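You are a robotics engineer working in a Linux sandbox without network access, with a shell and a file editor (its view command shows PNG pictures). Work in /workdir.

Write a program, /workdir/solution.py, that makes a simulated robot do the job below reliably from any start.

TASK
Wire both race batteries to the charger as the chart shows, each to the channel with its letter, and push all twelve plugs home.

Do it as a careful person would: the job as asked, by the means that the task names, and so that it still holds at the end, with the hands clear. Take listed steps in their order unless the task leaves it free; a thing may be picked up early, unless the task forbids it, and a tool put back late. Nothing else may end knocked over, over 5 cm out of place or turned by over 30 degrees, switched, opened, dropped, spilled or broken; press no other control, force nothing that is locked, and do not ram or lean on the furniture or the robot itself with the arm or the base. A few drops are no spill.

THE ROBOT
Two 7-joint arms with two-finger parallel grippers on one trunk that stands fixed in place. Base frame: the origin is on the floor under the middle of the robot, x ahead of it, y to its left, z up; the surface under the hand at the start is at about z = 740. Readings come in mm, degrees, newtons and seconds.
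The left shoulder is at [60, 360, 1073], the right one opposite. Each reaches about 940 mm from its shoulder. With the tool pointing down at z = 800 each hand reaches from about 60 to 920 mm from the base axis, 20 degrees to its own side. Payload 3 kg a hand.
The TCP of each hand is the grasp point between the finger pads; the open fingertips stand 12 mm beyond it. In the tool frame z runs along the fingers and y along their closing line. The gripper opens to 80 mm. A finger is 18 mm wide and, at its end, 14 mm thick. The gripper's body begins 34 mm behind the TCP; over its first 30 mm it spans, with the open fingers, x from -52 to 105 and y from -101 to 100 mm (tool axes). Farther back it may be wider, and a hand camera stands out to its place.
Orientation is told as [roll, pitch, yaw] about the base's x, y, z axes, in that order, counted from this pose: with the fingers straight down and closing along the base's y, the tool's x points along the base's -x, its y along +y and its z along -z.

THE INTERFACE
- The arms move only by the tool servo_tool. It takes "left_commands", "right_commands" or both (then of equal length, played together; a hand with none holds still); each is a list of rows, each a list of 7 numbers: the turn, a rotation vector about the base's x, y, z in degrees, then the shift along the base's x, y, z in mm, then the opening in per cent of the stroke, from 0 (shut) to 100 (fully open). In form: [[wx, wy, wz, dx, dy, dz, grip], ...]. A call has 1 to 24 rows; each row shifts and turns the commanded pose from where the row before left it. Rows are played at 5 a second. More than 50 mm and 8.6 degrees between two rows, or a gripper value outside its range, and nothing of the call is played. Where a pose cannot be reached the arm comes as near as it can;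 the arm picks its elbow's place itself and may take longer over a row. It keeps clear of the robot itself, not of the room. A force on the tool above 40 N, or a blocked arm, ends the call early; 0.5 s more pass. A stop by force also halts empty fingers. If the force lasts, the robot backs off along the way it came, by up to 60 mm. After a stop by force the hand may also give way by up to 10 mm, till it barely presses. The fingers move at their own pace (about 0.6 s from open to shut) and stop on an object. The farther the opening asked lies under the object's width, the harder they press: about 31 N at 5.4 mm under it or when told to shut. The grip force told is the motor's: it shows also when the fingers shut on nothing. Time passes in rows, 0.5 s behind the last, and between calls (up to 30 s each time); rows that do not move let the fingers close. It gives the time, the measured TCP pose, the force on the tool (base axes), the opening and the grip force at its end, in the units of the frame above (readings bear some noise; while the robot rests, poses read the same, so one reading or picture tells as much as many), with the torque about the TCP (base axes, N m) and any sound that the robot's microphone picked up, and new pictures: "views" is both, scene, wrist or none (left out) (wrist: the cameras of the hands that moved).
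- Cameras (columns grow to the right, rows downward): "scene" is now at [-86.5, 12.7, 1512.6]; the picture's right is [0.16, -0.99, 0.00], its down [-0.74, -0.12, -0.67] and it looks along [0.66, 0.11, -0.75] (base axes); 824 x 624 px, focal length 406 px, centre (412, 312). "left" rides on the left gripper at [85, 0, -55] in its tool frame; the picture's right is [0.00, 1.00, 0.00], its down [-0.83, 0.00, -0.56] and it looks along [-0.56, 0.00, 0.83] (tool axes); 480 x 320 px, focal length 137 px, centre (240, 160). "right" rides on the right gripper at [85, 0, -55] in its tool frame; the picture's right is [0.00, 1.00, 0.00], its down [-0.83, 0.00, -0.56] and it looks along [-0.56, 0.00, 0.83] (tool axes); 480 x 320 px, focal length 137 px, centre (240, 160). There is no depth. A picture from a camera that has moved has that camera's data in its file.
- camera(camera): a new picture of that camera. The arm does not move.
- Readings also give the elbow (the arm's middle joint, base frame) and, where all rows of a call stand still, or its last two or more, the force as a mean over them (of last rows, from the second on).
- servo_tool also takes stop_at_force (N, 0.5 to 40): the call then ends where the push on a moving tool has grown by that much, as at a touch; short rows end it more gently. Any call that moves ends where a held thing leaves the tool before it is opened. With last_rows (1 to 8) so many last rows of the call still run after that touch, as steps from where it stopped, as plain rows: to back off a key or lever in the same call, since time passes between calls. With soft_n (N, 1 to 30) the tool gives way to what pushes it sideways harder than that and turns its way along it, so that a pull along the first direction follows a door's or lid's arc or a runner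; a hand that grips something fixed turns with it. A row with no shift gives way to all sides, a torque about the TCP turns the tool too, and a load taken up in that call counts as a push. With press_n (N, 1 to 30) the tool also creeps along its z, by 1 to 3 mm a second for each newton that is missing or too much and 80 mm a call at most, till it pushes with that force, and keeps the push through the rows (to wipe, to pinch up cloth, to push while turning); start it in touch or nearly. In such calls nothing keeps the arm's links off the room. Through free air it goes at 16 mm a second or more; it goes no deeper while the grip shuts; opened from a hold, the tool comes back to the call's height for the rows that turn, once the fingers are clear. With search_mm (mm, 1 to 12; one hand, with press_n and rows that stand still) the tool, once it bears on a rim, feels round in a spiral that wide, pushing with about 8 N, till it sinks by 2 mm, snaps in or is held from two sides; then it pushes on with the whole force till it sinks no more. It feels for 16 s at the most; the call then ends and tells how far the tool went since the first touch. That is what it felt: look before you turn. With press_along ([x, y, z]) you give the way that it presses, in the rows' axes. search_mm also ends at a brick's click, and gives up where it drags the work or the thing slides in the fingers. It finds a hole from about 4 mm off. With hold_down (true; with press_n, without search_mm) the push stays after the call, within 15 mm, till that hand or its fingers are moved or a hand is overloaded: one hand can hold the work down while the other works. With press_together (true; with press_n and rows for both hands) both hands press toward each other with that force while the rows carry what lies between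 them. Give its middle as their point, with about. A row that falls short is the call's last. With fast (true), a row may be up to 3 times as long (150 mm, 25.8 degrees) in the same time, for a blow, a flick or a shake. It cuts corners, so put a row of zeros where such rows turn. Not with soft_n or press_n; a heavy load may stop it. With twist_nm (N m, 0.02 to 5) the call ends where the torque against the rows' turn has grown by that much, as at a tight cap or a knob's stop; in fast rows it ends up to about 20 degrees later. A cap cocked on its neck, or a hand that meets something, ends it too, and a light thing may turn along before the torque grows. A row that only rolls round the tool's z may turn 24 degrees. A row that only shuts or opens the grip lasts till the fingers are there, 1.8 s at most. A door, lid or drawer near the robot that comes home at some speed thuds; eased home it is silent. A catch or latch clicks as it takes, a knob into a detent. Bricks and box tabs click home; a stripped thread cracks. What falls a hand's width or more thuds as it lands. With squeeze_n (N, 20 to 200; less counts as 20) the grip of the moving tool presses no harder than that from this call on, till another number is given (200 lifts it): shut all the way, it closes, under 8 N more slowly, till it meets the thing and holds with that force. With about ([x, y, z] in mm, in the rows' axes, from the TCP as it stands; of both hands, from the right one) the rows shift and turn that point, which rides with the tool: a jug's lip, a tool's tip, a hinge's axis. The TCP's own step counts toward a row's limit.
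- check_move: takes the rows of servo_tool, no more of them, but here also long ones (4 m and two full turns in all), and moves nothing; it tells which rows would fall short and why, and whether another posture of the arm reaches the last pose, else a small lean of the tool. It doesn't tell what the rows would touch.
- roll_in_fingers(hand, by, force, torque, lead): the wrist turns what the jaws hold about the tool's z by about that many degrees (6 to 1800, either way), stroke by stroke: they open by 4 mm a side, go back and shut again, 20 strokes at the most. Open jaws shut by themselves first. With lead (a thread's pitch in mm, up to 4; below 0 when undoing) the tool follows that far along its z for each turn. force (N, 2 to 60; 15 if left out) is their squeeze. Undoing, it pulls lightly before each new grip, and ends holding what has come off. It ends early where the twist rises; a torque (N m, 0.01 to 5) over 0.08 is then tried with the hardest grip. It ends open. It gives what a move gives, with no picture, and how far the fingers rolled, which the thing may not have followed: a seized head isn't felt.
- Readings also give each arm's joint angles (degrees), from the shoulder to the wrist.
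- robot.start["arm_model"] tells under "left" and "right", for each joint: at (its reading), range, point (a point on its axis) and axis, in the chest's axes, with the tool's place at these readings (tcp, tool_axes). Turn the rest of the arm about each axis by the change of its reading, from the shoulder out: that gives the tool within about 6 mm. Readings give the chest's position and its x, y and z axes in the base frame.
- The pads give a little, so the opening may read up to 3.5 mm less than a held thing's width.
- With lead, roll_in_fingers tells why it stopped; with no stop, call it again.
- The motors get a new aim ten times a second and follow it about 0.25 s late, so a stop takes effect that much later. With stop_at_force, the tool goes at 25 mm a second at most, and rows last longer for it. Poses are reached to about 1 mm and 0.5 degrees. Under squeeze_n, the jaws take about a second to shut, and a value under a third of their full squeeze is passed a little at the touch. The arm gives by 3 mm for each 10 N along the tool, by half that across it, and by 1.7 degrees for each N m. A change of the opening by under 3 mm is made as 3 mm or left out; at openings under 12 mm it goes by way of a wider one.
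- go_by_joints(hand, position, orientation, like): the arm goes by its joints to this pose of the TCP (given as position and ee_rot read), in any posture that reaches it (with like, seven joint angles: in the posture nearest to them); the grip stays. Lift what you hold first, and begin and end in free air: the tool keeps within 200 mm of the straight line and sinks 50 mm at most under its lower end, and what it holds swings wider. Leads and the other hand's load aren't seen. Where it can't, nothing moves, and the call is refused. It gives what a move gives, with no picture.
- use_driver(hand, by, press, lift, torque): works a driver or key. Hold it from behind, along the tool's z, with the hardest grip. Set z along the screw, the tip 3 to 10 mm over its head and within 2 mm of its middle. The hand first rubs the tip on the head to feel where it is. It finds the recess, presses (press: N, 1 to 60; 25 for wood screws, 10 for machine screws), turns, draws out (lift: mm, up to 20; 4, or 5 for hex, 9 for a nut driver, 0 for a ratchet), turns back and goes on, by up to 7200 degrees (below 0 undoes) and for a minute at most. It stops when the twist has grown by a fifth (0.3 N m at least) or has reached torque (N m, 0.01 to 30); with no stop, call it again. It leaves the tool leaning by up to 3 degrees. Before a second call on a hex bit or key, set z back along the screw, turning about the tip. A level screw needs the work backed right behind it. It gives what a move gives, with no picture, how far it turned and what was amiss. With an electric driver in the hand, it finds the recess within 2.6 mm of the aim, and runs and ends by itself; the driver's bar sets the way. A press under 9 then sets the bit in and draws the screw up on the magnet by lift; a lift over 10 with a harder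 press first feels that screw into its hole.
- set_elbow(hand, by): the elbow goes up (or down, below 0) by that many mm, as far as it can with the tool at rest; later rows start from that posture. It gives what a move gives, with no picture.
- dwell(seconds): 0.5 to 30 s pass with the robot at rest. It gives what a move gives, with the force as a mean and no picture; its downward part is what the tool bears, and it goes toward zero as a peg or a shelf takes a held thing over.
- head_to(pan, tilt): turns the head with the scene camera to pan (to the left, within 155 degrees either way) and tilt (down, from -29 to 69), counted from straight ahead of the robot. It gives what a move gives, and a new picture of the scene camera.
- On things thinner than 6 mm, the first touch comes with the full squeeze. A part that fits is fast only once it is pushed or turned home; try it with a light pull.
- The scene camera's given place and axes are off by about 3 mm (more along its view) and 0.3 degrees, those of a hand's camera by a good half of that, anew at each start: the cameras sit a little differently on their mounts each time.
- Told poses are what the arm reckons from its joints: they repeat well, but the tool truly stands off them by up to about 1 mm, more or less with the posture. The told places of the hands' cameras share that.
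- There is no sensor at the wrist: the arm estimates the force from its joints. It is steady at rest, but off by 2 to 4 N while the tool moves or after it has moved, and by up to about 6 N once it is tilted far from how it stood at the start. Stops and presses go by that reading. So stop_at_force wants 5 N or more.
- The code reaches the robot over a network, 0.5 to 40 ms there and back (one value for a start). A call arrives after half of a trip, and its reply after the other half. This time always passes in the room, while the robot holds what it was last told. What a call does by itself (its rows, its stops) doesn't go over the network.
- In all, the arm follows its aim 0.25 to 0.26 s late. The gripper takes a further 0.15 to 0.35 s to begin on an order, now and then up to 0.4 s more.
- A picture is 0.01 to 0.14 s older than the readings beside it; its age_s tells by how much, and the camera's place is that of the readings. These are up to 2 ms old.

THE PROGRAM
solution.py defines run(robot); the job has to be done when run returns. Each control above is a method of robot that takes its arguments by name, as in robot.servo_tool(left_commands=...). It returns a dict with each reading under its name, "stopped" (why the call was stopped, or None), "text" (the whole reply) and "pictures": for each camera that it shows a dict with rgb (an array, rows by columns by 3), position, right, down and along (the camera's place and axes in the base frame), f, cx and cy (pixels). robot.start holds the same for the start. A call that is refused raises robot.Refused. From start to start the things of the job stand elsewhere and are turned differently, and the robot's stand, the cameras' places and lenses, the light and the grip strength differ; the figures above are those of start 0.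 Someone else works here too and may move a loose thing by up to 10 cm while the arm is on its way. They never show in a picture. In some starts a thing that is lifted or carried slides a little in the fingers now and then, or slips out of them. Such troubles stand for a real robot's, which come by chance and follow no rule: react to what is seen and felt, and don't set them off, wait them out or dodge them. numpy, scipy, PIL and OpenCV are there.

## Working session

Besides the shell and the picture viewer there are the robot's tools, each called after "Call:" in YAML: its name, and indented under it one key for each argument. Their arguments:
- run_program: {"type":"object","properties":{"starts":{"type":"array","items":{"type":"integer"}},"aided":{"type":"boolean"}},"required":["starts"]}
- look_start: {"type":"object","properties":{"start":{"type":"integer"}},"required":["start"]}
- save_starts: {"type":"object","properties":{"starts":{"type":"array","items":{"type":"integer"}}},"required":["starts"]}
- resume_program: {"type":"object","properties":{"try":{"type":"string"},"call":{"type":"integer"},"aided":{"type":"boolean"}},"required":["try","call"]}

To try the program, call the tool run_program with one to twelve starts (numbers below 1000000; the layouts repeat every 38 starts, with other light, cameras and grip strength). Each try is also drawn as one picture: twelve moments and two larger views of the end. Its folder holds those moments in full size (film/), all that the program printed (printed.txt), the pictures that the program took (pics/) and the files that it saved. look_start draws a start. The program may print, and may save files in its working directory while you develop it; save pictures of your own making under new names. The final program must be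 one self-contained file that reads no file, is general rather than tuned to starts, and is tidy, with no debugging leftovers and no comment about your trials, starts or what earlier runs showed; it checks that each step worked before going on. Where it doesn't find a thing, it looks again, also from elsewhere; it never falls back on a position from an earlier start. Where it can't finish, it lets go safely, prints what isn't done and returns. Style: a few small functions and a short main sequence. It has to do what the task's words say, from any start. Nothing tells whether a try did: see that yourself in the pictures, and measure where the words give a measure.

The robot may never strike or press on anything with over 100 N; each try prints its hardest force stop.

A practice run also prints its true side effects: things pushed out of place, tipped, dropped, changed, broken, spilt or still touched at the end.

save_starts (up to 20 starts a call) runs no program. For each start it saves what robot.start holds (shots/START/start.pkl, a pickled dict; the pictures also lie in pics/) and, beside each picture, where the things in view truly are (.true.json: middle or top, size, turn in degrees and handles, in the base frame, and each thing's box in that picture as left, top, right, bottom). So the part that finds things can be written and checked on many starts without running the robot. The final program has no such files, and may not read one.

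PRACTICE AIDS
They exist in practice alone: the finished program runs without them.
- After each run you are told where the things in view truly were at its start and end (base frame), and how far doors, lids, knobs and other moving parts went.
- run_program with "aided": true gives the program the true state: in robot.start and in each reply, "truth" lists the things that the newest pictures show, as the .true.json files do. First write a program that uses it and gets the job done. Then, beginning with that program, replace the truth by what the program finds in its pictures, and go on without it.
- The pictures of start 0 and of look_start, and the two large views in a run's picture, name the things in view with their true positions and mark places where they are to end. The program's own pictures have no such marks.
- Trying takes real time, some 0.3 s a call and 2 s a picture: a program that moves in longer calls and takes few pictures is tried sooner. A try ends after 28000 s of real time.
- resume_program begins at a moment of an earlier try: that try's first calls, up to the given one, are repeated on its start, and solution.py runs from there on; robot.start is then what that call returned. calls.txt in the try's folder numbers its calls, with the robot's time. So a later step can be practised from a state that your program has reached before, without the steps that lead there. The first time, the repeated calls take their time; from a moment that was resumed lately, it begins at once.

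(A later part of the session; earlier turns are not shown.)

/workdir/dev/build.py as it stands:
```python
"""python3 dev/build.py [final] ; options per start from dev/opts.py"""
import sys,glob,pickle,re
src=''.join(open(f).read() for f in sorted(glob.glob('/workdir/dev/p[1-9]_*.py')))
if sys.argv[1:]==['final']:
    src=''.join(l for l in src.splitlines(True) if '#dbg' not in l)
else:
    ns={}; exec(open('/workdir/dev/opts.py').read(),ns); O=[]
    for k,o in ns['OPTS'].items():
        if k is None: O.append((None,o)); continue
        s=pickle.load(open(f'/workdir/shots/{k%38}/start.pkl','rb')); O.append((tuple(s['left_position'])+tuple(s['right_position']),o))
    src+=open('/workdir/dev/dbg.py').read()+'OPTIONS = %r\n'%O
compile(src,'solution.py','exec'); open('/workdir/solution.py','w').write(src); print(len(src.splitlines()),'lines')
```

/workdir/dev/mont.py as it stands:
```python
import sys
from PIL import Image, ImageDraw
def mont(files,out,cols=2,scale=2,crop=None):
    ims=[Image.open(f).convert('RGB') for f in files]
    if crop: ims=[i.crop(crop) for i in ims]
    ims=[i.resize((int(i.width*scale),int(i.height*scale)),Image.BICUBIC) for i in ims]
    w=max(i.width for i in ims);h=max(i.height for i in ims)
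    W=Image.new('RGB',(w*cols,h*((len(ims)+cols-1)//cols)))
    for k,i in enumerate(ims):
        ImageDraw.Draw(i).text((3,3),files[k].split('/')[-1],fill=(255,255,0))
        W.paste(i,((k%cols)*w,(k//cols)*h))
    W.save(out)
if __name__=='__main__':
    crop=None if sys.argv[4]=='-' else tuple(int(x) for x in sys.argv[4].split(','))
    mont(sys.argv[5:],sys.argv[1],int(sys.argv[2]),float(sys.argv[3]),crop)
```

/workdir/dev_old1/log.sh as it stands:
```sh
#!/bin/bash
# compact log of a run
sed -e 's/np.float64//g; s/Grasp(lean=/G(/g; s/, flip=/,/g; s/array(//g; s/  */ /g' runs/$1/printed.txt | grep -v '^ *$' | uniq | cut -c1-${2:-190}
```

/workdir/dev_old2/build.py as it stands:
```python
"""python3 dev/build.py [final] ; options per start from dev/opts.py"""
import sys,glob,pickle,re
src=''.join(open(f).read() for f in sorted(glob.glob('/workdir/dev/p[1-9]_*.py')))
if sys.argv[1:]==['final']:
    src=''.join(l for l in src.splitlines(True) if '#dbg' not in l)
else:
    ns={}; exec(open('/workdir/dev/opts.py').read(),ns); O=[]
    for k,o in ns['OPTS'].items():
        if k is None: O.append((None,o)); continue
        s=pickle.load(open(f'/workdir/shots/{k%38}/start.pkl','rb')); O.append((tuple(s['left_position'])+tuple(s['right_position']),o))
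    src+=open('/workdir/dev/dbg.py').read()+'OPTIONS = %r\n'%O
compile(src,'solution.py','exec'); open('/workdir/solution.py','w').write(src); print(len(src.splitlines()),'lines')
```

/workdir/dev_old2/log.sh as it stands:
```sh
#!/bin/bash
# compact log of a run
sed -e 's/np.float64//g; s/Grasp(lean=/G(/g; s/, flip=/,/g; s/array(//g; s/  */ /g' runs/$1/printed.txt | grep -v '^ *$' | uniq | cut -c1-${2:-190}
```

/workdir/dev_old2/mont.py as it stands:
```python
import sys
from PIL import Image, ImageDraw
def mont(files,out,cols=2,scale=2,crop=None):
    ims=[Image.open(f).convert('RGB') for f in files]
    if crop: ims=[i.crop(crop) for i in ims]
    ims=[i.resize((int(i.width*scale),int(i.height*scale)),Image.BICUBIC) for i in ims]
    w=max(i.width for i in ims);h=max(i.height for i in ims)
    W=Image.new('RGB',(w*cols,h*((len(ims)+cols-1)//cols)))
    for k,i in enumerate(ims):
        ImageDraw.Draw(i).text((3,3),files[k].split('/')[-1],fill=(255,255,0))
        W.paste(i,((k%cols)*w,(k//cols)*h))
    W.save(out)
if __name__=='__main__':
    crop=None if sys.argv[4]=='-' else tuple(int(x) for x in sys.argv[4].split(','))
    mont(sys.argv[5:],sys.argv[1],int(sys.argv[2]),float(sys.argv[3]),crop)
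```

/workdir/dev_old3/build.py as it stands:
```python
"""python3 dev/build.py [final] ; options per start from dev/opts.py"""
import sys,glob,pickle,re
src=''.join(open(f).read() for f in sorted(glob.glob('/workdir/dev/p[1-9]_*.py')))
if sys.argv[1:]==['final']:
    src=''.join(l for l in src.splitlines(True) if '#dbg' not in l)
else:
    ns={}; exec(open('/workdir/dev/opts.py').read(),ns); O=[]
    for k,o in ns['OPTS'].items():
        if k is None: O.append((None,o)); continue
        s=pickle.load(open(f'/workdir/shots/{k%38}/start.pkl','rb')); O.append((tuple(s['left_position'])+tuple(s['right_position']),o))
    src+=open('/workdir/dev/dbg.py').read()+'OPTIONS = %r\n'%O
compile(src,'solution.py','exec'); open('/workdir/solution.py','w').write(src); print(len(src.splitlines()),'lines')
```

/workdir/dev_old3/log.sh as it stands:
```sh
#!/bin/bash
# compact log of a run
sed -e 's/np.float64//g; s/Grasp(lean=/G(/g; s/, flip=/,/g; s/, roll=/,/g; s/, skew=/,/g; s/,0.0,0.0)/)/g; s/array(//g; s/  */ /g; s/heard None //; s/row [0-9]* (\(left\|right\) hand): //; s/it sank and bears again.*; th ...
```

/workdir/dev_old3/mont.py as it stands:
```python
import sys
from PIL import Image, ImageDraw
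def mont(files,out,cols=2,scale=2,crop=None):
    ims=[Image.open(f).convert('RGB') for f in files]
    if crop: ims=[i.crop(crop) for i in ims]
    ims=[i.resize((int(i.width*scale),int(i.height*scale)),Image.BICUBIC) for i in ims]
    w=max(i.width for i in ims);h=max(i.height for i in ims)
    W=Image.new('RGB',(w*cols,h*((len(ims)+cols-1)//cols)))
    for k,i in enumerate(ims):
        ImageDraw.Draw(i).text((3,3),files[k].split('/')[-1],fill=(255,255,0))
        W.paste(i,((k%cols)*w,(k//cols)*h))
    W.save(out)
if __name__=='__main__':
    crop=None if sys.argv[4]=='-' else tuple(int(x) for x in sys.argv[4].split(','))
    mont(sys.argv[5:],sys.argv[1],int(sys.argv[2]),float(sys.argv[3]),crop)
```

```bash
cd /workdir; python3 dev/build.py; cat dev/log.sh; for n in 2 4; do echo "=== $n"; dev/log.sh 019_start$n 150 '^follow|step'; done
```

```text
1085 lines
#!/bin/bash
# compact log of a run: dev/log.sh NAME [width] [extra pattern to drop]
sed -e 's/np.float64//g; s/, 0.0, 0, 0.0)/)/g; s/False/F/g; s/True/T/g; s/array(//g; s/  */ /g; s/heard None //; s/row [0-9]* (\(left\|right\) hand): //; s/it sank and bears again.*; th[e]* /sank /; s/\.\([] ]\)/\1/g; s/\[ /[/g; s/ p-\?0 / /g; s/truth-want //' runs/$1/printed.txt | grep -v '^ *$' | grep -v '^ see#[0-9]* [0-9.]* *$' | grep -v "^ step\|^options\|^survey\|^ hold\|sank${3:+\|$3}" | uniq | cut -c1-${2:-170}
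=== 2
 see#1 33.5 r 0.97 (28 -216 6) h90 e(-1 -2 0) | r 1.06 (-14 -216 6) h90 e(-1 -2 0) | b 0.65 (-70 -216 5) h91 e(-1 -1 0) | b 0.50 (-112 -216 5) h91 e(-
plan ('charger', 'B', 'red') (0, F) [18 -28 40] [-0 0 0] F
 see#2 38.3 r 0.84 (-14 -216 5) h90 p2 e(-1 -2 0)
 gripped 43.2 11.2 [0.3 -0 -0.3]
 held: [2 0 -0] tilt 90 yaw -90.0
 entered 57.0 depth 7.6 [-6.4 0.5 0.1]
 pushed 60.6 T [-1.4 0.3 0.1] 11.2
follow 75.1 9 [0.9 0.3 0 ] 0.0
 see#5 79.6 r 0.86 (16 -194 5) h-11 e(-2 -0 0) | b 0.75 (-113 -215 6) h91 e(-0 -0 0) | b 0.79 (-71 -215 5) h90 e(-0 -0 0) | w 0.90 (125 -219 5) h89 e(
 unreachable right hand would fall short: row 8, 9 (row 8: joint 5 at its end (1 is at the shoulder); short by 5.0 mm and 5
 unreachable right hand would fall short: row 8, 9 (row 8: joint 5 at its end (1 is at the shoulder); short by 12.0 mm and 
 unreachable right hand would fall short: row 8, 9 (row 8: joint 5 at its end (1 is at the shoulder); short by 5.0 mm and 5
 unreachable right hand would fall short: row 8, 9 (row 8: joint 5 at its end (1 is at the shoulder); short by 19.0 mm and 
 unreachable right hand would fall short: row 9 (row 9: joint 5 at its end (1 is at the shoulder); short by 72.0 mm and 0.0
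 unreachable right hand would fall short: row 9 (row 9: joint 2, 5 at its end (1 is at the shoulder); short by 52.0 mm and 
plan ('B', 'B', 'red') (31, F, 0.0, 10, 1) [-94 -73 44] [-150 56 0] F
 see#6 87.6 r 0.72 (16 -193 4) h-11 p-1 e(-1 0 -1)
 gripped 92.6 11.2 [-0.2 0 0.2]
 held: [-0 0 -2] tilt 5 yaw 119.0
 entered 104.4 depth -0.9 [0.1 0.3 14.9]
 searched 113.3 depth 5.7 [0.6 0.6 8.3] [-0.6 1.4 3.6]
 short [585.9 -123.3 784.3 -150.3 56.4 0 ] [586.9 -124 798.5] 0.4
 pushed 122.7 T [1.3 -0.1 1.7] 11.2
follow 137.1 6 [-0.7 -0.8 0 ] -0.2
 see#9 145.5 b 0.80 (-70 -215 5) h90 e(-0 -1 0) | b 0.66 (-112 -215 6) h90 e(-0 -1 0) | w 0.92 (85 -218 6) h88 e(55 -436 0) | w 0.92 (127 -218 6) h89 
plan ('charger', 'B', 'white') (0, F) [18 -92 40] [-0 0 0] F
 see#10 150.7 w 0.88 (84 -218 6) h88 e(55 -436 1)
 gripped 155.2 11.2 [0 -0 -0.5]
 held: [-18 311 -27] tilt 90 yaw 180.0
 entered 169.9 depth 2.7 [-5.3 0.3 -0.1]
 searched 180.7 depth 8.2 [0.2 -0.9 0.3] [-1 1.9 -2.6]
 pushed 184.3 T [3 -0.6 0.3] 11.2
follow 197.6 4 [1.3 -0.5 0 ] 0.0
 see#13 202.0 b 0.85 (-69 -214 5) h90 e(-1 0 0) | b 0.64 (-112 -215 6) h90 e(-1 -1 0) | w 0.94 (49 -193 5) h-10 e(20 -412 0)
plan ('B', 'B', 'white') (0, F, 8, 0, 0.0) [-2 -202 17] [-0 0 8] T
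 see#14 209.3 w 0.92 (48 -193 6) h-11 p-1 e(19 -412 1)
 see#15 228.3 b 0.80 (-70 -215 5) h91 e(-1 -1 0) | b 0.60 (-112 -215 5) h90 e(-0 -1 0) | w 0.99 (-1 -199 6) h-25 e(12 -417 0)
plan ('B', 'B', 'white') (15, F, 8, 0, 0.0) [-5 -222 19] [-0 -15 8] T
 see#16 236.5 w 0.92 (-2 -199 6) h-26 p-5 e(11 -418 1)
 see#17 256.3 b 0.87 (-70 -215 6) h91 e(-1 -1 0) | b 0.71 (-112 -215 5) h90 e(-0 -1 0) | w 1.10 (-1 -217 6) h-32 e(12 -435 0)
plan ('B', 'B', 'white') (20, F, 0.0, 10, 0.0) [-86 -109 42] [-90 67 0] F
 see#18 264.5 w 0.84 (-1 -217 6) h-32 p-1 e(12 -435 1)
 gripped 268.7 11.2 [0.2 0 -0.3]
 held: [73 319 -46] tilt 90 yaw -180.0
 entered 278.4 depth -0.2 [0.3 0.5 8.2]
 searched 288.1 depth 2.4 [0.1 -0.2 5.6] [0.7 0.4 0.6]
 pushed 292.3 T [0.3 -0.2 1 ] 11.2
follow 304.9 5 [-0.1 -0.1 0 ] -0.0
 see#21 313.2 b 0.87 (-70 -215 5) h91 e(0 -1 0) | b 0.75 (-112 -215 5) h90 e(-0 -1 0)
plan ('charger', 'B', 'black') (0, F) [18 -60 40] [-0 0 0] F
 see#22 318.1 b 0.87 (-112 -215 5) h90 e(-0 -1 -0)
 gripped 323.0 11.2 [-0.4 -0 -0.5]
 held: [1 -0 0] tilt 90 yaw -90.0
 entered 337.9 depth 9.4 [-4.6 0.4 0.2]
 pushed 342.2 T [1.1 0.4 0.2] 11.2
follow 355.3 3 [0.2 -0.5 0 ] 0.0
 see#25 359.9 b 0.67 (13 -201 5) h-31 e(-1 -0 -1)
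plan ('B', 'B', 'black') (-15, F, 8, 0, 0.0) [-2 -202 19] [-0 15 8] T
 see#26 368.8 b 0.86 (14 -201 3) h-31 p6 e(-0 -0 -3)
 see#27 388.2 b 0.71 (11 -199 5) h-31 e(0 -0 -1)
plan ('B', 'B', 'black') (-15, F, 8, 0, 0.0) [-12 -212 19] [-0 15 8] T
 see#28 397.4 b 0.84 (12 -198 2) h-31 e(1 0 -4)
 see#29 416.6 b 0.88 (-1 -211 5) h-37 e(-0 -0 -1)
plan ('B', 'B', 'black') (0, F, 8, 0, 0.0) [-2 -202 17] [-0 0 8] T
 see#30 425.2 b 0.82 (-1 -211 3) h-38 p-1 e(-0 -0 -3)
follow 443.2 4 [0 -0.8 0 ] -0.0
home: 5 missing: [('A', 'A', 'red'), ('A', 'A', 'black'), ('A', 'A', 'white'), ('B', 'B', 'black'), ('charger', 'A', 'red'), ('charger', 'A', 'black')
=== 4
 see#1 34.7 r 1.12 (-14 -215 6) h91 e(-0 -0 -0) | r 1.05 (28 -215 6) h91 e(-0 -1 -0) | b 0.74 (-112 -215 5) h92 e(-0 0 -0) | b 0.82 (-70 -215 6) h92 e
plan ('charger', 'B', 'red') (0, F) [18 -28 40] [1 0 0] F
 see#2 40.1 r 0.87 (-14 -215 6) h91 p1 e(-0 -0 -0)
 gripped 44.4 11.0 [0.2 0 0.5]
 held: [1 0 0] tilt 90 yaw -89.0
 entered 59.8 depth 7.1 [-6.9 -0 -0.3]
 pushed 64.1 T [-1 0.2 -0.2] 11.0
follow 76.8 6 [-0.7 0.7 0 ] -0.2
 see#5 81.3 r 0.58 (32 -191 5) h-7 e(-1 0 -0) | b 0.96 (-69 -216 6) h91 e(0 0 -0) | b 0.86 (-113 -215 6) h88 e(-0 1 -0) | w 1.05 (43 -208 6) h55 e(96 
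plan ('B', 'B', 'red') (-15, F, 8, -15, 0.0) [-12 -202 19] [1 15 8] T
 see#6 89.0 r 0.80 (32 -190 4) h-6 p9 e(-1 1 -2)
 see#7 106.8 r 1.08 (9 -203 6) h-9 e(-2 0 -0) | b 0.94 (-69 -216 5) h91 e(0 -0 -0) | b 0.79 (-113 -216 5) h88 e(-0 0 -0) | w 1.12 (28 -222 6) h58 e(82
 unreachable right hand would fall short: row 9 (row 9: joint 5 at its end (1 is at the shoulder); short by 47.0 mm and 0.0
plan ('B', 'B', 'red') (25, F) [-95 -70 42] [-164 62 0] F
 see#8 114.4 r 0.87 (10 -203 5) h-9 p-2 e(-2 1 -1)
 gripped 118.7 11.0 [-0.2 0 -0.1]
 held: [1 -0 -1] tilt 3 yaw 106.0
 entered 130.6 depth -6.8 [0.1 0.7 20.8]
 searched 150.5 depth 8.6 [-4 0.3 5.4] [2.4 1.4 -8.4]
 pushed 158.5 F [-2.7 2.1 -3.2] 11.0
 held: [0 -0 -1] tilt 6 yaw 106.0
 held: [0 -0 -1] tilt 6 yaw 107.0
 entered 166.2 depth 14.0 [-0.4 -0.3 -0 ]
 searched 171.8 depth 23.6 [2.5 0.7 -9.6] [0.9 -2.5 2.4]
 pushed 172.5 F [2.5 0.8 -9.6] 11.0
 held: [-1 -0 -1] tilt 8 yaw 106.0
red plug of B: the plug did not click home
follow 194.4 6 [0.3 -0.3 0 ] -0.0
 see#15 198.9 r 1.04 (-3 -200 6) h-33 e(-1 2 -9) | b 0.87 (-69 -216 5) h92 e(-0 -1 -0) | b 0.78 (-113 -216 5) h89 e(-0 -0 -0) | w 1.03 (57 -216 6) h82
plan ('B', 'B', 'red') (0, F, 8, 0, 0.0) [-13 -192 17] [1 0 8] T
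 see#16 206.9 r 0.41 (-2 -201 12) h-28 p36 e(-0 0 -3)
follow 224.1 5 [0.5 -0 0 ] 0.0
 see#18 232.2 r 0.89 (-9 -192 5) h-1 e(-1 1 -8) | b 0.89 (-69 -216 5) h91 e(0 -0 -0) | b 0.61 (-113 -216 5) h89 e(0 0 -0) | w 1.02 (57 -215 6) h81 e(1
white plug of B: the plug lies where it cannot be gripped
follow 240.7 5 [0.6 0 0 ] 0.0
 see#20 246.8 r 0.91 (-9 -192 5) h-1 e(-2 1 -8) | b 0.90 (-69 -216 6) h91 e(0 0 -0) | b 0.73 (-113 -216 5) h89 e(0 0 -0) | w 1.02 (57 -215 6) h81 e(11
white plug of B: the plug lies where it cannot be gripped
follow 255.3 5 [0.3 0 0 ] 0.0
 see#22 261.5 r 0.89 (-9 -192 6) h-1 e(-1 1 -8) | b 0.89 (-69 -216 5) h91 e(0 -0 -0) | b 0.72 (-113 -216 5) h89 e(-0 0 -0) | w 1.01 (57 -215 6) h81 e(
white plug of B: the plug lies where it cannot be gripped
follow 273.7 6 [-0.1 -0.1 0 ] -0.0
 see#24 281.9 r 0.91 (-9 -192 6) h-1 e(-2 1 -8) | b 0.84 (-69 -216 5) h91 e(-0 -0 -0) | b 0.79 (-113 -216 5) h89 e(-0 0 -0) | w 1.02 (57 -215 5) h82 e
plan ('charger', 'B', 'black') (0, F) [18 -60 40] [1 0 0] F
 see#25 286.9 b 0.91 (-113 -216 6) h89 e(0 0 -0)
 gripped 291.4 11.0 [-0.3 0 -0.1]
 held: [0 -0 1] tilt 90 yaw -89.0
 entered 305.6 depth 9.2 [-4.8 -0.6 -0.4]
 pushed 309.9 T [1 -0.4 -0.3] 11.0
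follow 324.1 4 [0.7 0.3 0 ] -0.0
 see#28 328.6 r 1.04 (-7 -188 6) h-13 e(-1 3 -10) | w 1.03 (57 -215 6) h82 e(111 -388 -0) | w 1.00 (31 -218 5) h65 e(85 -391 -0)
 see#29 334.7 w 0.78 (59 -216 6) h82 e(113 -389 -0) | w 0.68 (32 -219 5) h63 e(86 -392 -0)
 see#30 340.8 r 0.91 (-7 -182 6) h-31 e(-1 8 -10) | b 0.80 (-33 -187 5) h-11 e(-0 2 -1) | b 0.55 (-42 -124 6) h176 e(-11 64 -1) | w 0.79 (58 -214 6) h
plan ('B', 'B', 'black') (28, F, 0.0, 10, 3) [-86 -141 46] [-89 59 0] F
 see#31 347.8 b 0.64 (-33 -188 6) h-12 p1 e(-0 1 -0)
 gripped 352.3 11.0 [-0.4 0 0.3]
 held: [1 -1 -2] tilt 3 yaw -179.0
 entered 364.0 depth 13.8 [-0 0.5 0.2]
 pushed 367.7 F [0.1 0.1 -5.2] 11.0
 held: [1 -0 -2] tilt 3 yaw -179.0
 held: [1 -1 -1] tilt 3 yaw -179.0
 entered 375.7 depth 13.2 [-0.1 -1 0.8]
 searched 393.4 depth 25.9 [-4.8 1 -11.9] [-4.7 -6.5 9.2]
 pushed 394.1 F [-4.7 1.2 -12 ] 11.0
 held: [1 -5 -1] tilt 24 yaw -180.0
 held: [0 -5 -1] tilt 23 yaw -179.0
black plug of B: the plug did not click home
follow 414.6 4 [0.9 0 0 ] 0.0
 see#38 419.1 r 1.12 (-30 -201 6) h-114 e(-0 2 -6) | w 1.01 (56 -216 6) h82 e(112 -388 -0) | w 1.02 (30 -218 6) h65 e(86 -391 -0)
 see#39 425.7 r 0.87 (-26 -203 5) h-134 e(4 0 -6) | b 0.48 (-28 -183 5) h-18 e(0 1 -2) | w 0.79 (57 -216 5) h83 e(113 -389 -0) | w 0.73 (30 -219 5) h6
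plan ('B', 'B', 'black') (30, F, -8, 0, 0.0) [-87 -198 20] [1 -30 -8] T
 see#40 432.2 b 0.54 (-28 -183 6) h-18 p-1 e(0 1 -2)
 see#41 451.1 r 1.06 (-46 -205 6) h-126 e(-0 1 -4) | b 1.06 (-73 -200 6) h-40 e(1 1 -2) | w 1.01 (56 -215 6) h81 e(112 -388 -0) | w 1.00 (30 -218 5) h
plan ('B', 'B', 'black') (20, F) [-92 -138 42] [-134 67 0] F
 see#42 459.8 b 0.87 (-73 -200 7) h-40 p-3 e(1 1 -1)
 gripped 464.3 11.2 [-0.5 0 0.8]
 held: [1 -1 1] tilt 3 yaw 131.0
 entered 476.2 depth 13.6 [-0.7 -0.1 0.4]
 pushed 479.9 F [-0.7 -0.1 -6.2] 11.0
 held: [1 -0 1] tilt 3 yaw 131.0
 held: [0 -1 1] tilt 3 yaw 131.0
 entered 487.6 depth 14.6 [0.1 0.3 -0.6]
 ! right 496.5 the force on the tool passed its limit at 40 N (the re [656.6 -103.6 778.4] [1.6 2.4 -0.6]
 searched 496.5 depth 24.8 [-0.4 3.1 -10.8] [-1.7 -2.8 0.9]
 pushed 497.2 F [-0.5 3.1 -10.8] 11.0
 held: [1 1 1] tilt 4 yaw 134.0
 held: [0 -0 0] tilt 4 yaw 134.0
black plug of B: the plug did not click home
follow 518.5 5 [-0.2 -0.1 0 ] 0.0
home: 2 missing: [('A', 'A', 'red'), ('A', 'A', 'black'), ('A', 'A', 'white'), ('B', 'B', 'red'), ('B', 'B', 'black'), ('B', 'B', 'white'), ('charger'
```

```bash
cd /workdir; ls runs/019_start4 | head -80; ls runs/019_start4/film; for n in 5 6; do echo "=== $n"; dev/log.sh 019_start$n 140 '^follow|step|unreach'; done
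```

```text
calls.txt
film
film.png
pics
printed.txt
see001.jpg
see001.pkl
see002.jpg
see002.pkl
see003.jpg
see003.pkl
see004.jpg
see004.pkl
see005.jpg
see005.pkl
see006.jpg
see006.pkl
see007.jpg
see007.pkl
see008.jpg
see008.pkl
see009.jpg
see009.pkl
see010.jpg
see010.pkl
see011.jpg
see011.pkl
see012.jpg
see012.pkl
see013.jpg
see013.pkl
see014.jpg
see014.pkl
see015.jpg
see015.pkl
see016.jpg
see016.pkl
see017.jpg
see017.pkl
see018.jpg
see018.pkl
see019.jpg
see019.pkl
see020.jpg
see020.pkl
see021.jpg
see021.pkl
see022.jpg
see022.pkl
see023.jpg
see023.pkl
see024.jpg
see024.pkl
see025.jpg
see025.pkl
see026.jpg
see026.pkl
see027.jpg
see027.pkl
see028.jpg
see028.pkl
see029.jpg
see029.pkl
see030.jpg
see030.pkl
see031.jpg
see031.pkl
see032.jpg
see032.pkl
see033.jpg
see033.pkl
see034.jpg
see034.pkl
see035.jpg
see035.pkl
see036.jpg
see036.pkl
see037.jpg
see037.pkl
see038.jpg
00_0s.png
01_27s.png
02_49s.png
03_71s.png
04_95s.png
05_124s.png
06_172s.png
07_221s.png
08_281s.png
09_352s.png
10_437s.png
11_522s.png
=== 5
 see#1 35.1 r 0.98 (-71 216 6) h-91 e(1 1 1) | r 0.82 (-113 216 5) h-90 e(1 1 1) | b 0.97 (83 215 6) h-90 e(1 1 1) | b 0.91 (125 215 5) h-90
plan ('charger', 'A', 'white') (0, F) [18 28 40] [-0 0 0] F
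 see#2 40.3 w 0.85 (-15 219 6) h-90 e(0 1 1)
 gripped 44.8 11.1 [0.1 0 0.1]
 held: [2 -0 -1] tilt 90 yaw -90.0
 entered 58.9 depth 1.4 [-6.6 -1.2 0 ]
 searched 75.8 depth 4.7 [-3.3 -1 0.5] [-13.1 -5 0.9]
 pushed 78.0 T [1.3 -0.6 0.4] 11.1
follow 92.3 9 [2.6 -1.4 0 ] -0.1
 see#5 96.9 r 0.89 (-100 217 6) h-80 e(0 1 -1) | r 1.02 (-87 215 6) h-96 e(-1 2 1) | b 0.98 (86 217 6) h-83 e(0 1 1) | b 0.91 (126 217 6) h-
plan ('A', 'A', 'white') (31, F, 0.0, -10, 1) [-86 73 44] [90 56 0] F
 see#6 103.8 w 0.61 (-4 193 6) h11 p1 e(-0 -0 -0)
 gripped 108.8 11.1 [0.5 -0 -0.2]
 held: [0 0 -1] tilt 6 yaw 0.0
 entered 118.7 depth -0.2 [-0.6 0.4 8.2]
 searched 135.6 depth 3.8 [-1.9 -2.6 4.2] [5.1 -9 5.9]
 pushed 140.6 T [-2.1 -0.5 -0.1] 11.1
follow 152.7 6 [-1 0.9 0 ] 0.2
 see#9 160.7 r 0.91 (-99 216 6) h-79 e(0 1 -1) | r 1.04 (-85 215 6) h-95 e(-0 1 1) | b 0.97 (87 217 6) h-83 e(0 1 1) | b 0.92 (127 216 5) h-
plan ('charger', 'A', 'black') (0, F) [18 60 40] [-0 0 0] F
 see#10 165.7 b 1.02 (87 217 5) h-84 p-2 e(0 1 1)
 gripped 170.2 11.1 [0.6 -0 0.6]
 held: [2 0 -1] tilt 93 yaw -90.0
 entered 185.3 depth 6.9 [-7.1 -0.2 -0.4]
 pushed 194.7 F [6.1 -1.4 -0.7] 11.1
 held: [2 0 -0] tilt 93 yaw -90.0
 entered 202.4 depth 13.4 [-0.6 -1.2 -0.8]
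 searched 211.5 depth 19.0 [5 -1.5 -1 ] [-2.1 0.6 0.5]
 pushed 214.4 F [6.4 -1.9 -1.1] 11.1
 held: [1 1 -0] tilt 94 yaw -90.0
 held: [1 1 0] tilt 94 yaw -91.0
black plug of A: the plug did not click home
follow 236.1 7 [12.8 -1.5 0 ] -1.1
 see#17 242.2 r 0.92 (-101 215 6) h-77 e(1 0 -1) | r 1.08 (-86 215 6) h-94 e(-0 2 1) | b 0.96 (77 208 5) h-53 e(1 1 -0) | b 0.95 (48 181 5) 
plan ('charger', 'A', 'black') (0, F) [18 60 40] [-1 0 0] F
 see#18 246.8 b 1.00 (48 181 5) h-83 p-2 e(1 2 0)
 gripped 251.3 11.1 [0.3 -0 0.8]
 held: [1 0 0] tilt 90 yaw -92.0
 entered 266.8 depth 7.8 [-6.2 -0.2 0.1]
 pushed 270.4 T [-1.4 0.1 0.2] 11.1
follow 283.3 7 [0.1 0.8 0 ] -0.0
 see#21 287.8 r 0.92 (-101 215 5) h-77 e(1 1 -1) | r 1.06 (-86 215 6) h-93 e(-0 1 1) | b 0.99 (-16 157 5) h47 e(0 -2 -2)
plan ('A', 'A', 'black') (15, F, -8, -15, 0.0) [-5 202 19] [-1 -15 -8] T
 see#22 296.2 b 0.58 (-16 158 8) h44 p18 e(0 -1 -0)
 see#23 315.8 r 0.93 (-101 215 5) h-77 e(1 0 -1) | r 1.07 (-86 215 6) h-93 e(0 2 1) | b 1.05 (2 199 6) h41 e(1 -0 -2)
plan ('A', 'A', 'black') (0, F, -8, 0, 0.0) [8 202 17] [-1 0 -8] T
 see#24 324.3 b 0.73 (2 199 6) h39 p15 e(1 0 -2)
 see#25 344.1 r 0.94 (-102 215 5) h-78 e(1 1 -1) | r 1.08 (-86 215 6) h-93 e(-0 1 1) | b 1.04 (9 198 6) h36 e(0 -1 -2) | b 0.43 (-54 106 6) 
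plan ('A', 'A', 'black') (-15, F, -8, 0, 0.0) [-12 212 19] [-1 15 -8] T
 see#26 352.5 b 0.82 (9 198 6) h34 p12 e(-0 -1 -2)
follow 370.6 4 [0 -0.4 0 ] -0.0
 see#28 379.6 r 0.92 (-101 215 6) h-77 e(1 1 -1) | r 1.06 (-86 215 6) h-93 e(-0 2 1) | b 1.10 (-9 209 6) h35 e(-0 -0 -2)
red plug of A: the plug lies where it cannot be gripped
follow 388.1 4 [0.3 -0.4 0 ] -0.0
 see#30 394.2 r 0.91 (-101 215 6) h-77 e(1 1 -1) | r 1.07 (-86 214 6) h-93 e(-0 2 1) | b 1.11 (-9 209 6) h35 e(-0 -0 -2)
red plug of A: the plug lies where it cannot be gripped
follow 402.9 4 [-0.1 -0.3 0 ] 0.0
 see#32 408.9 r 0.92 (-101 215 6) h-78 e(1 1 -1) | r 1.08 (-87 214 6) h-94 e(-1 2 1) | b 1.08 (-9 209 5) h35 e(-0 -0 -2)
red plug of A: the plug lies where it cannot be gripped
follow 421.9 6 [-0.1 -0.2 0 ] -0.0
home: 3 missing: [('A', 'A', 'red'), ('A', 'A', 'black'), ('B', 'B', 'red'), ('B', 'B', 'black'), ('B', 'B', 'white'), ('charger', 'A', 'red
=== 6
 see#1 34.8 r 1.04 (27 -215 5) h91 e(-1 -1 1) | r 1.09 (-14 -215 6) h91 e(-0 -0 1) | b 0.87 (-70 -215 5) h92 e(-0 0 1) | b 0.65 (-112 -215 6
plan ('charger', 'B', 'red') (0, F) [18 -28 40] [1 0 0] F
 see#2 39.2 r 0.86 (-14 -215 5) h91 e(-0 -0 1)
 gripped 43.7 11.1 [0.8 0 1.2]
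 held: [1 1 -0] tilt 90 yaw -88.0
 entered 57.5 depth 5.9 [-8.1 -0.4 0.1]
 pushed 64.1 T [1.1 0.2 -0.2] 11.1
follow 77.3 9 [0.7 0.2 0 ] 0.3
 see#5 81.8 r 0.82 (10 -195 5) h-15 e(-1 1 1) | b 0.91 (-70 -215 5) h91 e(0 -0 1) | b 0.72 (-112 -215 5) h91 e(0 1 0) | w 0.90 (84 -217 5) h
 unreachable right hand would fall short: row 8, 9 (row 8: joint 5 at its end (1 is at the shoulder); short by 9.0 mm and 1
 unreachable right hand would fall short: row 9 (row 9: joint 2, 5 at its end (1 is at the shoulder); short by 54.0 mm and 
 unreachable right hand would fall short: row 8, 9 (row 8: joint 5 at its end (1 is at the shoulder); short by 11.0 mm and 
 unreachable right hand would fall short: row 8, 9 (row 8: joint 5 at its end (1 is at the shoulder); short by 17.0 mm and 
 unreachable right hand would fall short: row 9 (row 9: joint 2, 5 at its end (1 is at the shoulder); short by 63.0 mm and 
plan ('B', 'B', 'red') (25, F, 0.0, 10, 0.0) [-95 -70 42] [-164 62 0] F
 see#6 89.5 r 0.80 (10 -195 4) h-15 p-1 e(-1 1 0)
 gripped 94.1 11.1 [-0.6 0 0.5]
 held: [0 1 -2] tilt 3 yaw 105.0
 entered 107.7 depth 0.0 [0.5 -0.4 14 ]
 searched 117.2 depth 7.4 [0.8 -1.9 6.6] [0.8 -1 1.3]
 pushed 122.4 T [0.9 -1.9 1.6] 11.1
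follow 139.4 7 [1.4 0.6 0 ] 0.2
 see#9 147.4 b 0.99 (-71 -214 5) h91 e(1 1 1) | b 0.78 (-113 -215 5) h91 e(1 1 1) | w 0.95 (83 -218 5) h90 e(64 -434 1) | w 0.92 (125 -218 6
plan ('charger', 'B', 'white') (0, F) [18 -92 40] [1 0 0] F
 see#10 151.9 w 0.83 (82 -218 6) h90 p1 e(63 -434 2)
 gripped 156.9 11.1 [0.6 -0 -0 ]
 held: [-25 309 -27] tilt 90 yaw -179.0
 entered 171.9 depth 1.7 [-6.3 -0.5 -0.1]
 searched 182.4 depth 8.0 [-0 -0.7 0.4] [3.4 -0.2 -2.3]
 pushed 183.2 T [-0 -0.7 0.4] 11.1
follow 196.4 5 [0.6 -0.5 0 ] 0.1
 see#13 200.9 b 0.96 (-71 -215 5) h92 e(-0 0 1) | b 0.63 (-113 -215 5) h91 e(-0 0 1) | w 0.84 (43 -195 5) h-11 e(23 -412 1)
plan ('B', 'B', 'white') (0, F, 8, 0, 0.0) [-2 -202 17] [1 0 8] T
 see#14 207.7 w 0.92 (42 -196 7) h-11 p1 e(23 -413 3)
 see#15 225.8 b 0.98 (-71 -215 5) h92 e(0 0 1) | b 0.75 (-113 -215 6) h91 e(0 1 1) | w 0.95 (2 -198 6) h-23 e(25 -414 1)
plan ('B', 'B', 'white') (15, F, 8, 0, 0.0) [-15 -212 19] [1 -15 8] T
 see#16 233.3 w 0.88 (2 -198 7) h-24 p1 e(24 -414 2)
 see#17 252.1 b 0.92 (-71 -215 5) h92 e(0 0 1) | b 0.62 (-113 -215 5) h91 e(0 0 1) | w 1.00 (-9 -206 6) h-28 e(13 -422 1)
plan ('B', 'B', 'white') (0, F, 8, 0, 0.0) [-2 -202 17] [1 0 8] T
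 see#18 259.7 w 0.93 (-10 -206 6) h-29 p-3 e(13 -423 2)
follow 277.4 6 [0.5 -0.3 0 ] 0.0
 see#20 285.2 b 0.94 (-71 -215 5) h91 e(0 0 1) | b 0.66 (-113 -215 6) h91 e(0 0 1) | w 0.95 (1 -196 6) h-22 e(23 -412 1)
plan ('charger', 'B', 'black') (0, F) [18 -60 40] [1 0 0] F
 see#21 289.7 b 0.98 (-113 -215 5) h91 e(0 0 1)
 gripped 294.7 11.1 [-0.5 0 -0.2]
 held: [-1 1 -1] tilt 90 yaw -89.0
 entered 310.2 depth 9.6 [-4.4 -0.9 -0.4]
 pushed 313.9 T [-0 -0.7 -0.7] 11.1
follow 327.5 3 [0.9 -0.7 0 ] 0.1
 see#24 332.0 b 1.13 (-42 -207 5) h-30 e(-1 1 0) | w 0.94 (0 -195 5) h-22 e(24 -411 1)
plan ('B', 'B', 'black') (20, F) [-86 -141 42] [-89 67 0] F
 see#25 339.8 b 0.90 (-42 -207 5) h-30 p-4 e(-1 1 0)
 gripped 344.8 10.8 [-0.6 0 -1.2]
 held: [-0 2 -1] tilt 4 yaw -179.0
 entered 354.3 depth 4.4 [0 -0 9.6]
 pushed 363.8 T [0.2 -0.1 1 ] 10.8
follow 376.7 5 [-0.1 0.4 0 ] -0.1
home: 5 missing: [('A', 'A', 'red'), ('A', 'A', 'black'), ('A', 'A', 'white'), ('B', 'B', 'white'), ('charger', 'A', 'red'), ('charger', 'A'
```

```bash
cd /workdir; for n in 7 8; do echo "=== $n"; dev/log.sh 019_start$n 130 '^follow|step|unreach' | grep -v unreach; done; python3 dev/mont.py v/a.jpg 3 0.6 - runs/019_start4/see009.jpg runs/019_start4/see010.jpg runs/019_start4/see011.jpg runs/019_start4/see013.jpg runs/019_start4/see014.jpg runs/019_start4/see032.jpg
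```

```text
=== 7
 see#1 33.8 r 0.93 (-71 216 5) h-90 e(-1 2 0) | r 0.78 (-113 216 6) h-91 e(-1 2 0) | b 0.65 (125 215 5) h-90 e(-1 1 0) | b 0.64 (8
plan ('charger', 'A', 'white') (0, F) [18 28 40] [0 0 0] F
 see#2 39.2 w 0.93 (-15 218 6) h-90 e(-1 1 1)
 gripped 44.3 10.9 [-0.4 -0 0.4]
 held: [2 -1 1] tilt 90 yaw -91.0
 entered 58.5 depth 0.8 [-7.2 -0.5 -0.1]
 searched 67.9 depth 3.6 [-4.4 -0.8 0.1] [-1.9 -0.3 1 ]
 pushed 70.8 T [-1.2 -1 -0.2] 10.9
follow 84.2 8 [0.6 -0.4 0 ] -0.1
 see#5 88.7 r 0.91 (-70 216 5) h-91 e(-0 2 0) | r 0.77 (-113 216 5) h-91 e(-0 2 0) | b 0.63 (83 215 5) h-90 e(-1 1 0) | b 0.65 (12
plan ('A', 'A', 'white') (28, F, 0.0, -10, 3) [-86 73 46] [90 59 0] F
 see#6 96.0 w 0.72 (10 194 5) h9 e(-1 0 0)
 gripped 101.2 10.9 [-0.1 -0 0.9]
 held: [1 0 -1] tilt 6 yaw 1.0
 entered 111.1 depth -1.4 [0.5 -0.1 9.4]
 searched 117.6 depth -1.3 [-2.5 0.1 9.3] [1 -1.5 -1.4]
 pushed 117.6 F [-2.5 0.1 9.3] 10.9
 held: [0 -0 -1] tilt 5 yaw 1.0
 held: [1 -0 -2] tilt 5 yaw 1.0
 entered 121.8 depth -1.3 [0.2 0.5 9.3]
 searched 133.2 depth 1.8 [-1 -3.5 6.2] [1.3 -0.6 -1.4]
 pushed 139.8 T [-0.2 -3 1.8] 10.9
follow 152.1 6 [-0.3 -0.3 0 ] 0.1
 see#11 160.5 r 0.92 (-71 216 5) h-90 e(-0 2 0) | r 0.77 (-113 215 5) h-90 e(-0 1 0) | b 0.62 (124 215 5) h-89 e(-1 1 0) | b 0.61 
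plan ('charger', 'A', 'black') (0, F) [18 60 40] [0 0 0] F
 see#12 165.2 b 0.80 (84 214 4) h-90 e(-0 0 -2)
 gripped 170.4 10.9 [0.3 0 -0.3]
 held: [1 -1 1] tilt 90 yaw -90.0
 entered 186.5 depth 9.1 [-4.9 -0.4 -0.4]
 pushed 190.9 T [0.3 -0.6 -0.5] 10.9
follow 205.2 7 [-0.2 -0.3 0 ] 0.1
 see#15 209.7 r 0.92 (-70 216 5) h-90 e(-0 1 0) | r 0.78 (-113 216 6) h-90 e(-0 1 0) | b 0.48 (37 182 5) h12 e(0 1 -1)
plan ('A', 'A', 'black') (45, T, 0.0, -10, 0.0) [-95 32 44] [0 -42 -0] F
 see#16 216.1 b 1.15 (37 182 5) h12 p1 e(0 1 -1)
 gripped 221.1 11.2 [-0.1 -0 -0.8]
 held: [-2 -1 1] tilt 3 yaw 89.0
 entered 234.0 depth 0.4 [-0.4 0.6 13.6]
 searched 238.3 depth 8.6 [1.9 -0.3 5.4] [1.6 -0.3 -0.3]
 pushed 243.4 T [1.6 -0.4 1 ] 11.2
follow 253.0 5 [0.3 -0.2 0 ] 0.0
 see#19 261.5 r 0.84 (-112 216 6) h-90 e(-0 1 0) | r 0.88 (-71 216 6) h-91 e(-0 1 0)
plan ('charger', 'A', 'red') (0, F) [18 92 40] [0 0 0] F
 see#20 265.9 r 0.92 (-112 216 6) h-90 e(-0 2 0)
 gripped 271.0 10.9 [-0.1 0 0.1]
 held: [2 -0 1] tilt 90 yaw -90.0
 entered 285.9 depth 7.8 [-6.2 -0.4 -0 ]
 pushed 289.6 T [-1.5 -0.7 -0 ] 10.9
follow 303.5 4 [0.5 -0.6 0 ] 0.1
 see#23 308.0 r 0.91 (-25 186 6) h15 e(-2 0 -1)
plan ('A', 'A', 'red') (20, F) [-86 105 42] [90 67 0] F
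 see#24 315.6 r 0.88 (-25 186 6) h16 p-2 e(-2 0 -1)
 gripped 320.2 11.6 [-0.3 0 -0.1]
 held: [-0 0 -2] tilt 3 yaw 7.0
 entered 329.8 depth -2.0 [-0.1 0.8 16 ]
 searched 332.9 depth 6.9 [0.2 -1.1 7.1] [-0.9 0.7 3.3]
 pushed 337.3 T [0.6 -1.2 2.3] 10.9
follow 350.2 5 [0.6 -0.2 0 ] 0.0
home: 6 missing: [('B', 'B', 'red'), ('B', 'B', 'black'), ('B', 'B', 'white'), ('charger', 'B', 'red'), ('charger', 'B', 'black'),
=== 8
 see#1 34.6 r 1.09 (27 -215 5) h90 e(-0 -1 0) | r 1.14 (-15 -216 5) h90 e(-0 -1 0) | b 0.94 (-71 -215 6) h90 e(-1 -2 0) | b 0.68 (
plan ('charger', 'B', 'red') (0, F) [18 -28 40] [-1 0 0] F
 see#2 40.6 r 0.89 (-15 -217 6) h90 p-3 e(-0 -2 1)
 gripped 45.8 11.2 [-0.1 0 -0.1]
 held: [2 0 0] tilt 91 yaw -91.0
 entered 61.1 depth 7.0 [-7 0.6 -0.3]
 pushed 65.5 T [-2.2 0.5 -0.2] 11.2
follow 78.8 9 [0.7 1.2 0 ] -0.1
 see#5 83.4 r 0.97 (19 -179 5) h-2 e(-1 -1 0) | b 1.00 (-71 -216 6) h90 e(-1 -1 0) | b 0.85 (-113 -216 6) h90 e(-1 -1 0) | w 0.86 
plan ('B', 'B', 'red') (31, F, 0.0, 10, 1) [-95 -70 44] [-166 56 0] F
 see#6 90.8 r 0.73 (19 -179 5) h-2 p-1 e(-1 -1 -1)
 gripped 96.1 11.2 [0.1 0 -0.3]
 held: [-1 -1 -2] tilt 5 yaw 102.0
 entered 110.0 depth -1.2 [-0.3 -0.2 15.2]
 searched 116.5 depth 6.2 [2.5 0 7.8] [-0.8 1.9 1 ]
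 pushed 123.1 F [2.2 -0.3 6.3] 11.2
 held: [-1 -0 -1] tilt 5 yaw 103.0
 entered 128.7 depth -0.7 [-0.2 0.1 14.7]
 searched 134.4 depth 6.2 [1.3 -0.9 7.8] [-0.5 1.3 5.5]
 pushed 141.0 T [0.9 -0.9 1.2] 11.2
follow 155.9 7 [-1 -1 0] -0.2
 see#11 164.2 b 0.99 (-70 -215 5) h90 e(1 -1 0) | b 0.87 (-112 -216 5) h90 e(-0 -1 0) | w 0.91 (84 -218 5) h89 e(51 -436 0) | w 0.
plan ('charger', 'B', 'white') (0, F) [18 -92 40] [-1 0 0] F
 see#12 169.4 w 0.81 (84 -218 6) h89 p2 e(51 -437 1)
 gripped 174.3 11.2 [0.5 -0 0.3]
 held: [27 309 -27] tilt 90 yaw -180.0
 entered 189.3 depth 2.3 [-5.7 0.7 0.2]
 searched 199.7 depth 5.7 [-2.3 -0.3 0.6] [-3.5 1.3 1.1]
 pushed 202.7 T [1.2 0.4 0.5] 11.2
follow 215.8 5 [0.5 -1.1 0 ] -0.0
 see#15 220.4 b 1.01 (-70 -215 6) h90 e(-0 -2 0) | b 0.74 (-112 -215 5) h90 e(0 -1 0) | w 0.81 (49 -192 5) h-10 e(17 -411 0)
plan ('B', 'B', 'white') (0, F, 8, 0, 0.0) [-2 -202 17] [-1 0 8] T
 see#16 227.7 w 0.88 (49 -193 5) h-11 e(17 -411 0)
 see#17 247.1 b 0.97 (-69 -215 6) h89 e(0 -2 0) | b 0.73 (-112 -216 6) h90 e(-0 -1 0) | w 0.95 (0 -200 6) h-26 e(10 -419 0)
plan ('B', 'B', 'white') (15, F, 8, 0, 0.0) [-15 -212 19] [-1 -15 8] T
 see#18 255.0 w 0.87 (0 -200 6) h-26 e(10 -419 1)
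 see#19 273.6 b 1.03 (-70 -215 6) h90 e(-0 -1 0) | b 0.79 (-112 -216 6) h90 e(0 -2 0) | w 1.01 (-10 -207 6) h-30 e(-1 -425 0)
plan ('B', 'B', 'white') (0, F, 8, 0, 0.0) [-2 -202 17] [-1 0 8] T
 see#20 281.4 w 0.92 (-11 -207 5) h-30 p-2 e(-1 -425 0)
follow 298.8 6 [0.1 0.2 0 ] 0.1
 see#22 307.0 b 1.00 (-69 -215 5) h89 e(0 -2 0) | b 0.86 (-112 -216 5) h90 e(-0 -2 0) | w 0.97 (-1 -198 6) h-24 e(8 -417 0)
plan ('charger', 'B', 'black') (0, F) [18 -60 40] [-1 0 0] F
 see#23 311.9 b 0.98 (-112 -216 5) h90 p-1 e(-0 -2 -0)
 gripped 316.9 11.2 [-0.5 0 0.3]
 held: [2 -0 -0] tilt 90 yaw -91.0
 entered 333.1 depth 8.8 [-5.2 0.4 0.3]
 pushed 336.8 T [-0.4 0.2 0.1] 11.2
follow 351.3 5 [0.4 -0.2 0 ] 0.3
 see#26 355.9 b 1.15 (-35 -194 5) h-20 e(-0 0 -1) | w 0.90 (-1 -198 5) h-26 e(9 -416 0)
plan ('B', 'B', 'black') (20, F) [-86 -141 42] [-91 67 0] F
 see#27 363.6 b 1.03 (-36 -194 6) h-21 p-5 e(-1 0 -0)
 gripped 368.2 11.2 [-0.4 0 -2.1]
 held: [0 1 -2] tilt 21 yaw 179.0
 entered 377.7 depth -0.7 [0.1 -0 14.7]
 searched 394.6 depth 1.4 [-3 3.4 12.6] [-2.5 -4.2 7.4]
 pushed 407.1 F [-3.2 9.8 -3.3] 11.2
 held: [-1 1 1] tilt 78 yaw 180.0
 held: [-0 1 2] tilt 78 yaw 180.0
 entered 414.7 depth 14.4 [1 -1.1 -0.4]
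 searched 432.1 depth 17.5 [6.8 -3.4 -3.5] [1 2.5 7.5]
 pushed 436.5 F [7.3 -4 -3.7] 11.2
 held: [-0 1 1] tilt 78 yaw 180.0
 held: [-0 2 1] tilt 78 yaw 180.0
black plug of B: the plug did not click home
follow 454.9 5 [1.7 0.7 0 ] 0.2
 see#34 459.5 b 1.06 (-30 -207 6) h-78 e(-1 1 -7) | w 0.93 (-2 -195 5) h-27 e(10 -412 0)
plan ('B', 'B', 'black') (-15, F, 8, -15, 0.0) [-12 -232 19] [-0 15 8] T
 see#35 469.6 b 1.22 (-29 -206 14) h-75 p-13 e(-0 2 2)
black plug of B: the fingers do not hold the plug squarely (gap 0.0 mm)
follow 485.0 5 [-0.1 -0.1 0 ] 0.0
 see#37 489.5 b 1.01 (-34 -211 6) h-88 e(-1 0 -4) | w 0.95 (-2 -195 6) h-25 e(10 -412 0)
plan ('B', 'B', 'black') (-15, F, 8, 0, 0.0) [-12 -232 19] [-0 15 8] T
 see#38 499.8 b 1.11 (-34 -211 9) h-86 p-12 e(-0 0 -1)
follow 520.8 5 [0 0.3 0 ] -0.0
home: 4 missing: [('A', 'A', 'red'), ('A', 'A', 'black'), ('A', 'A', 'white'), ('B', 'B', 'black'), ('B', 'B', 'white'), ('charger
```

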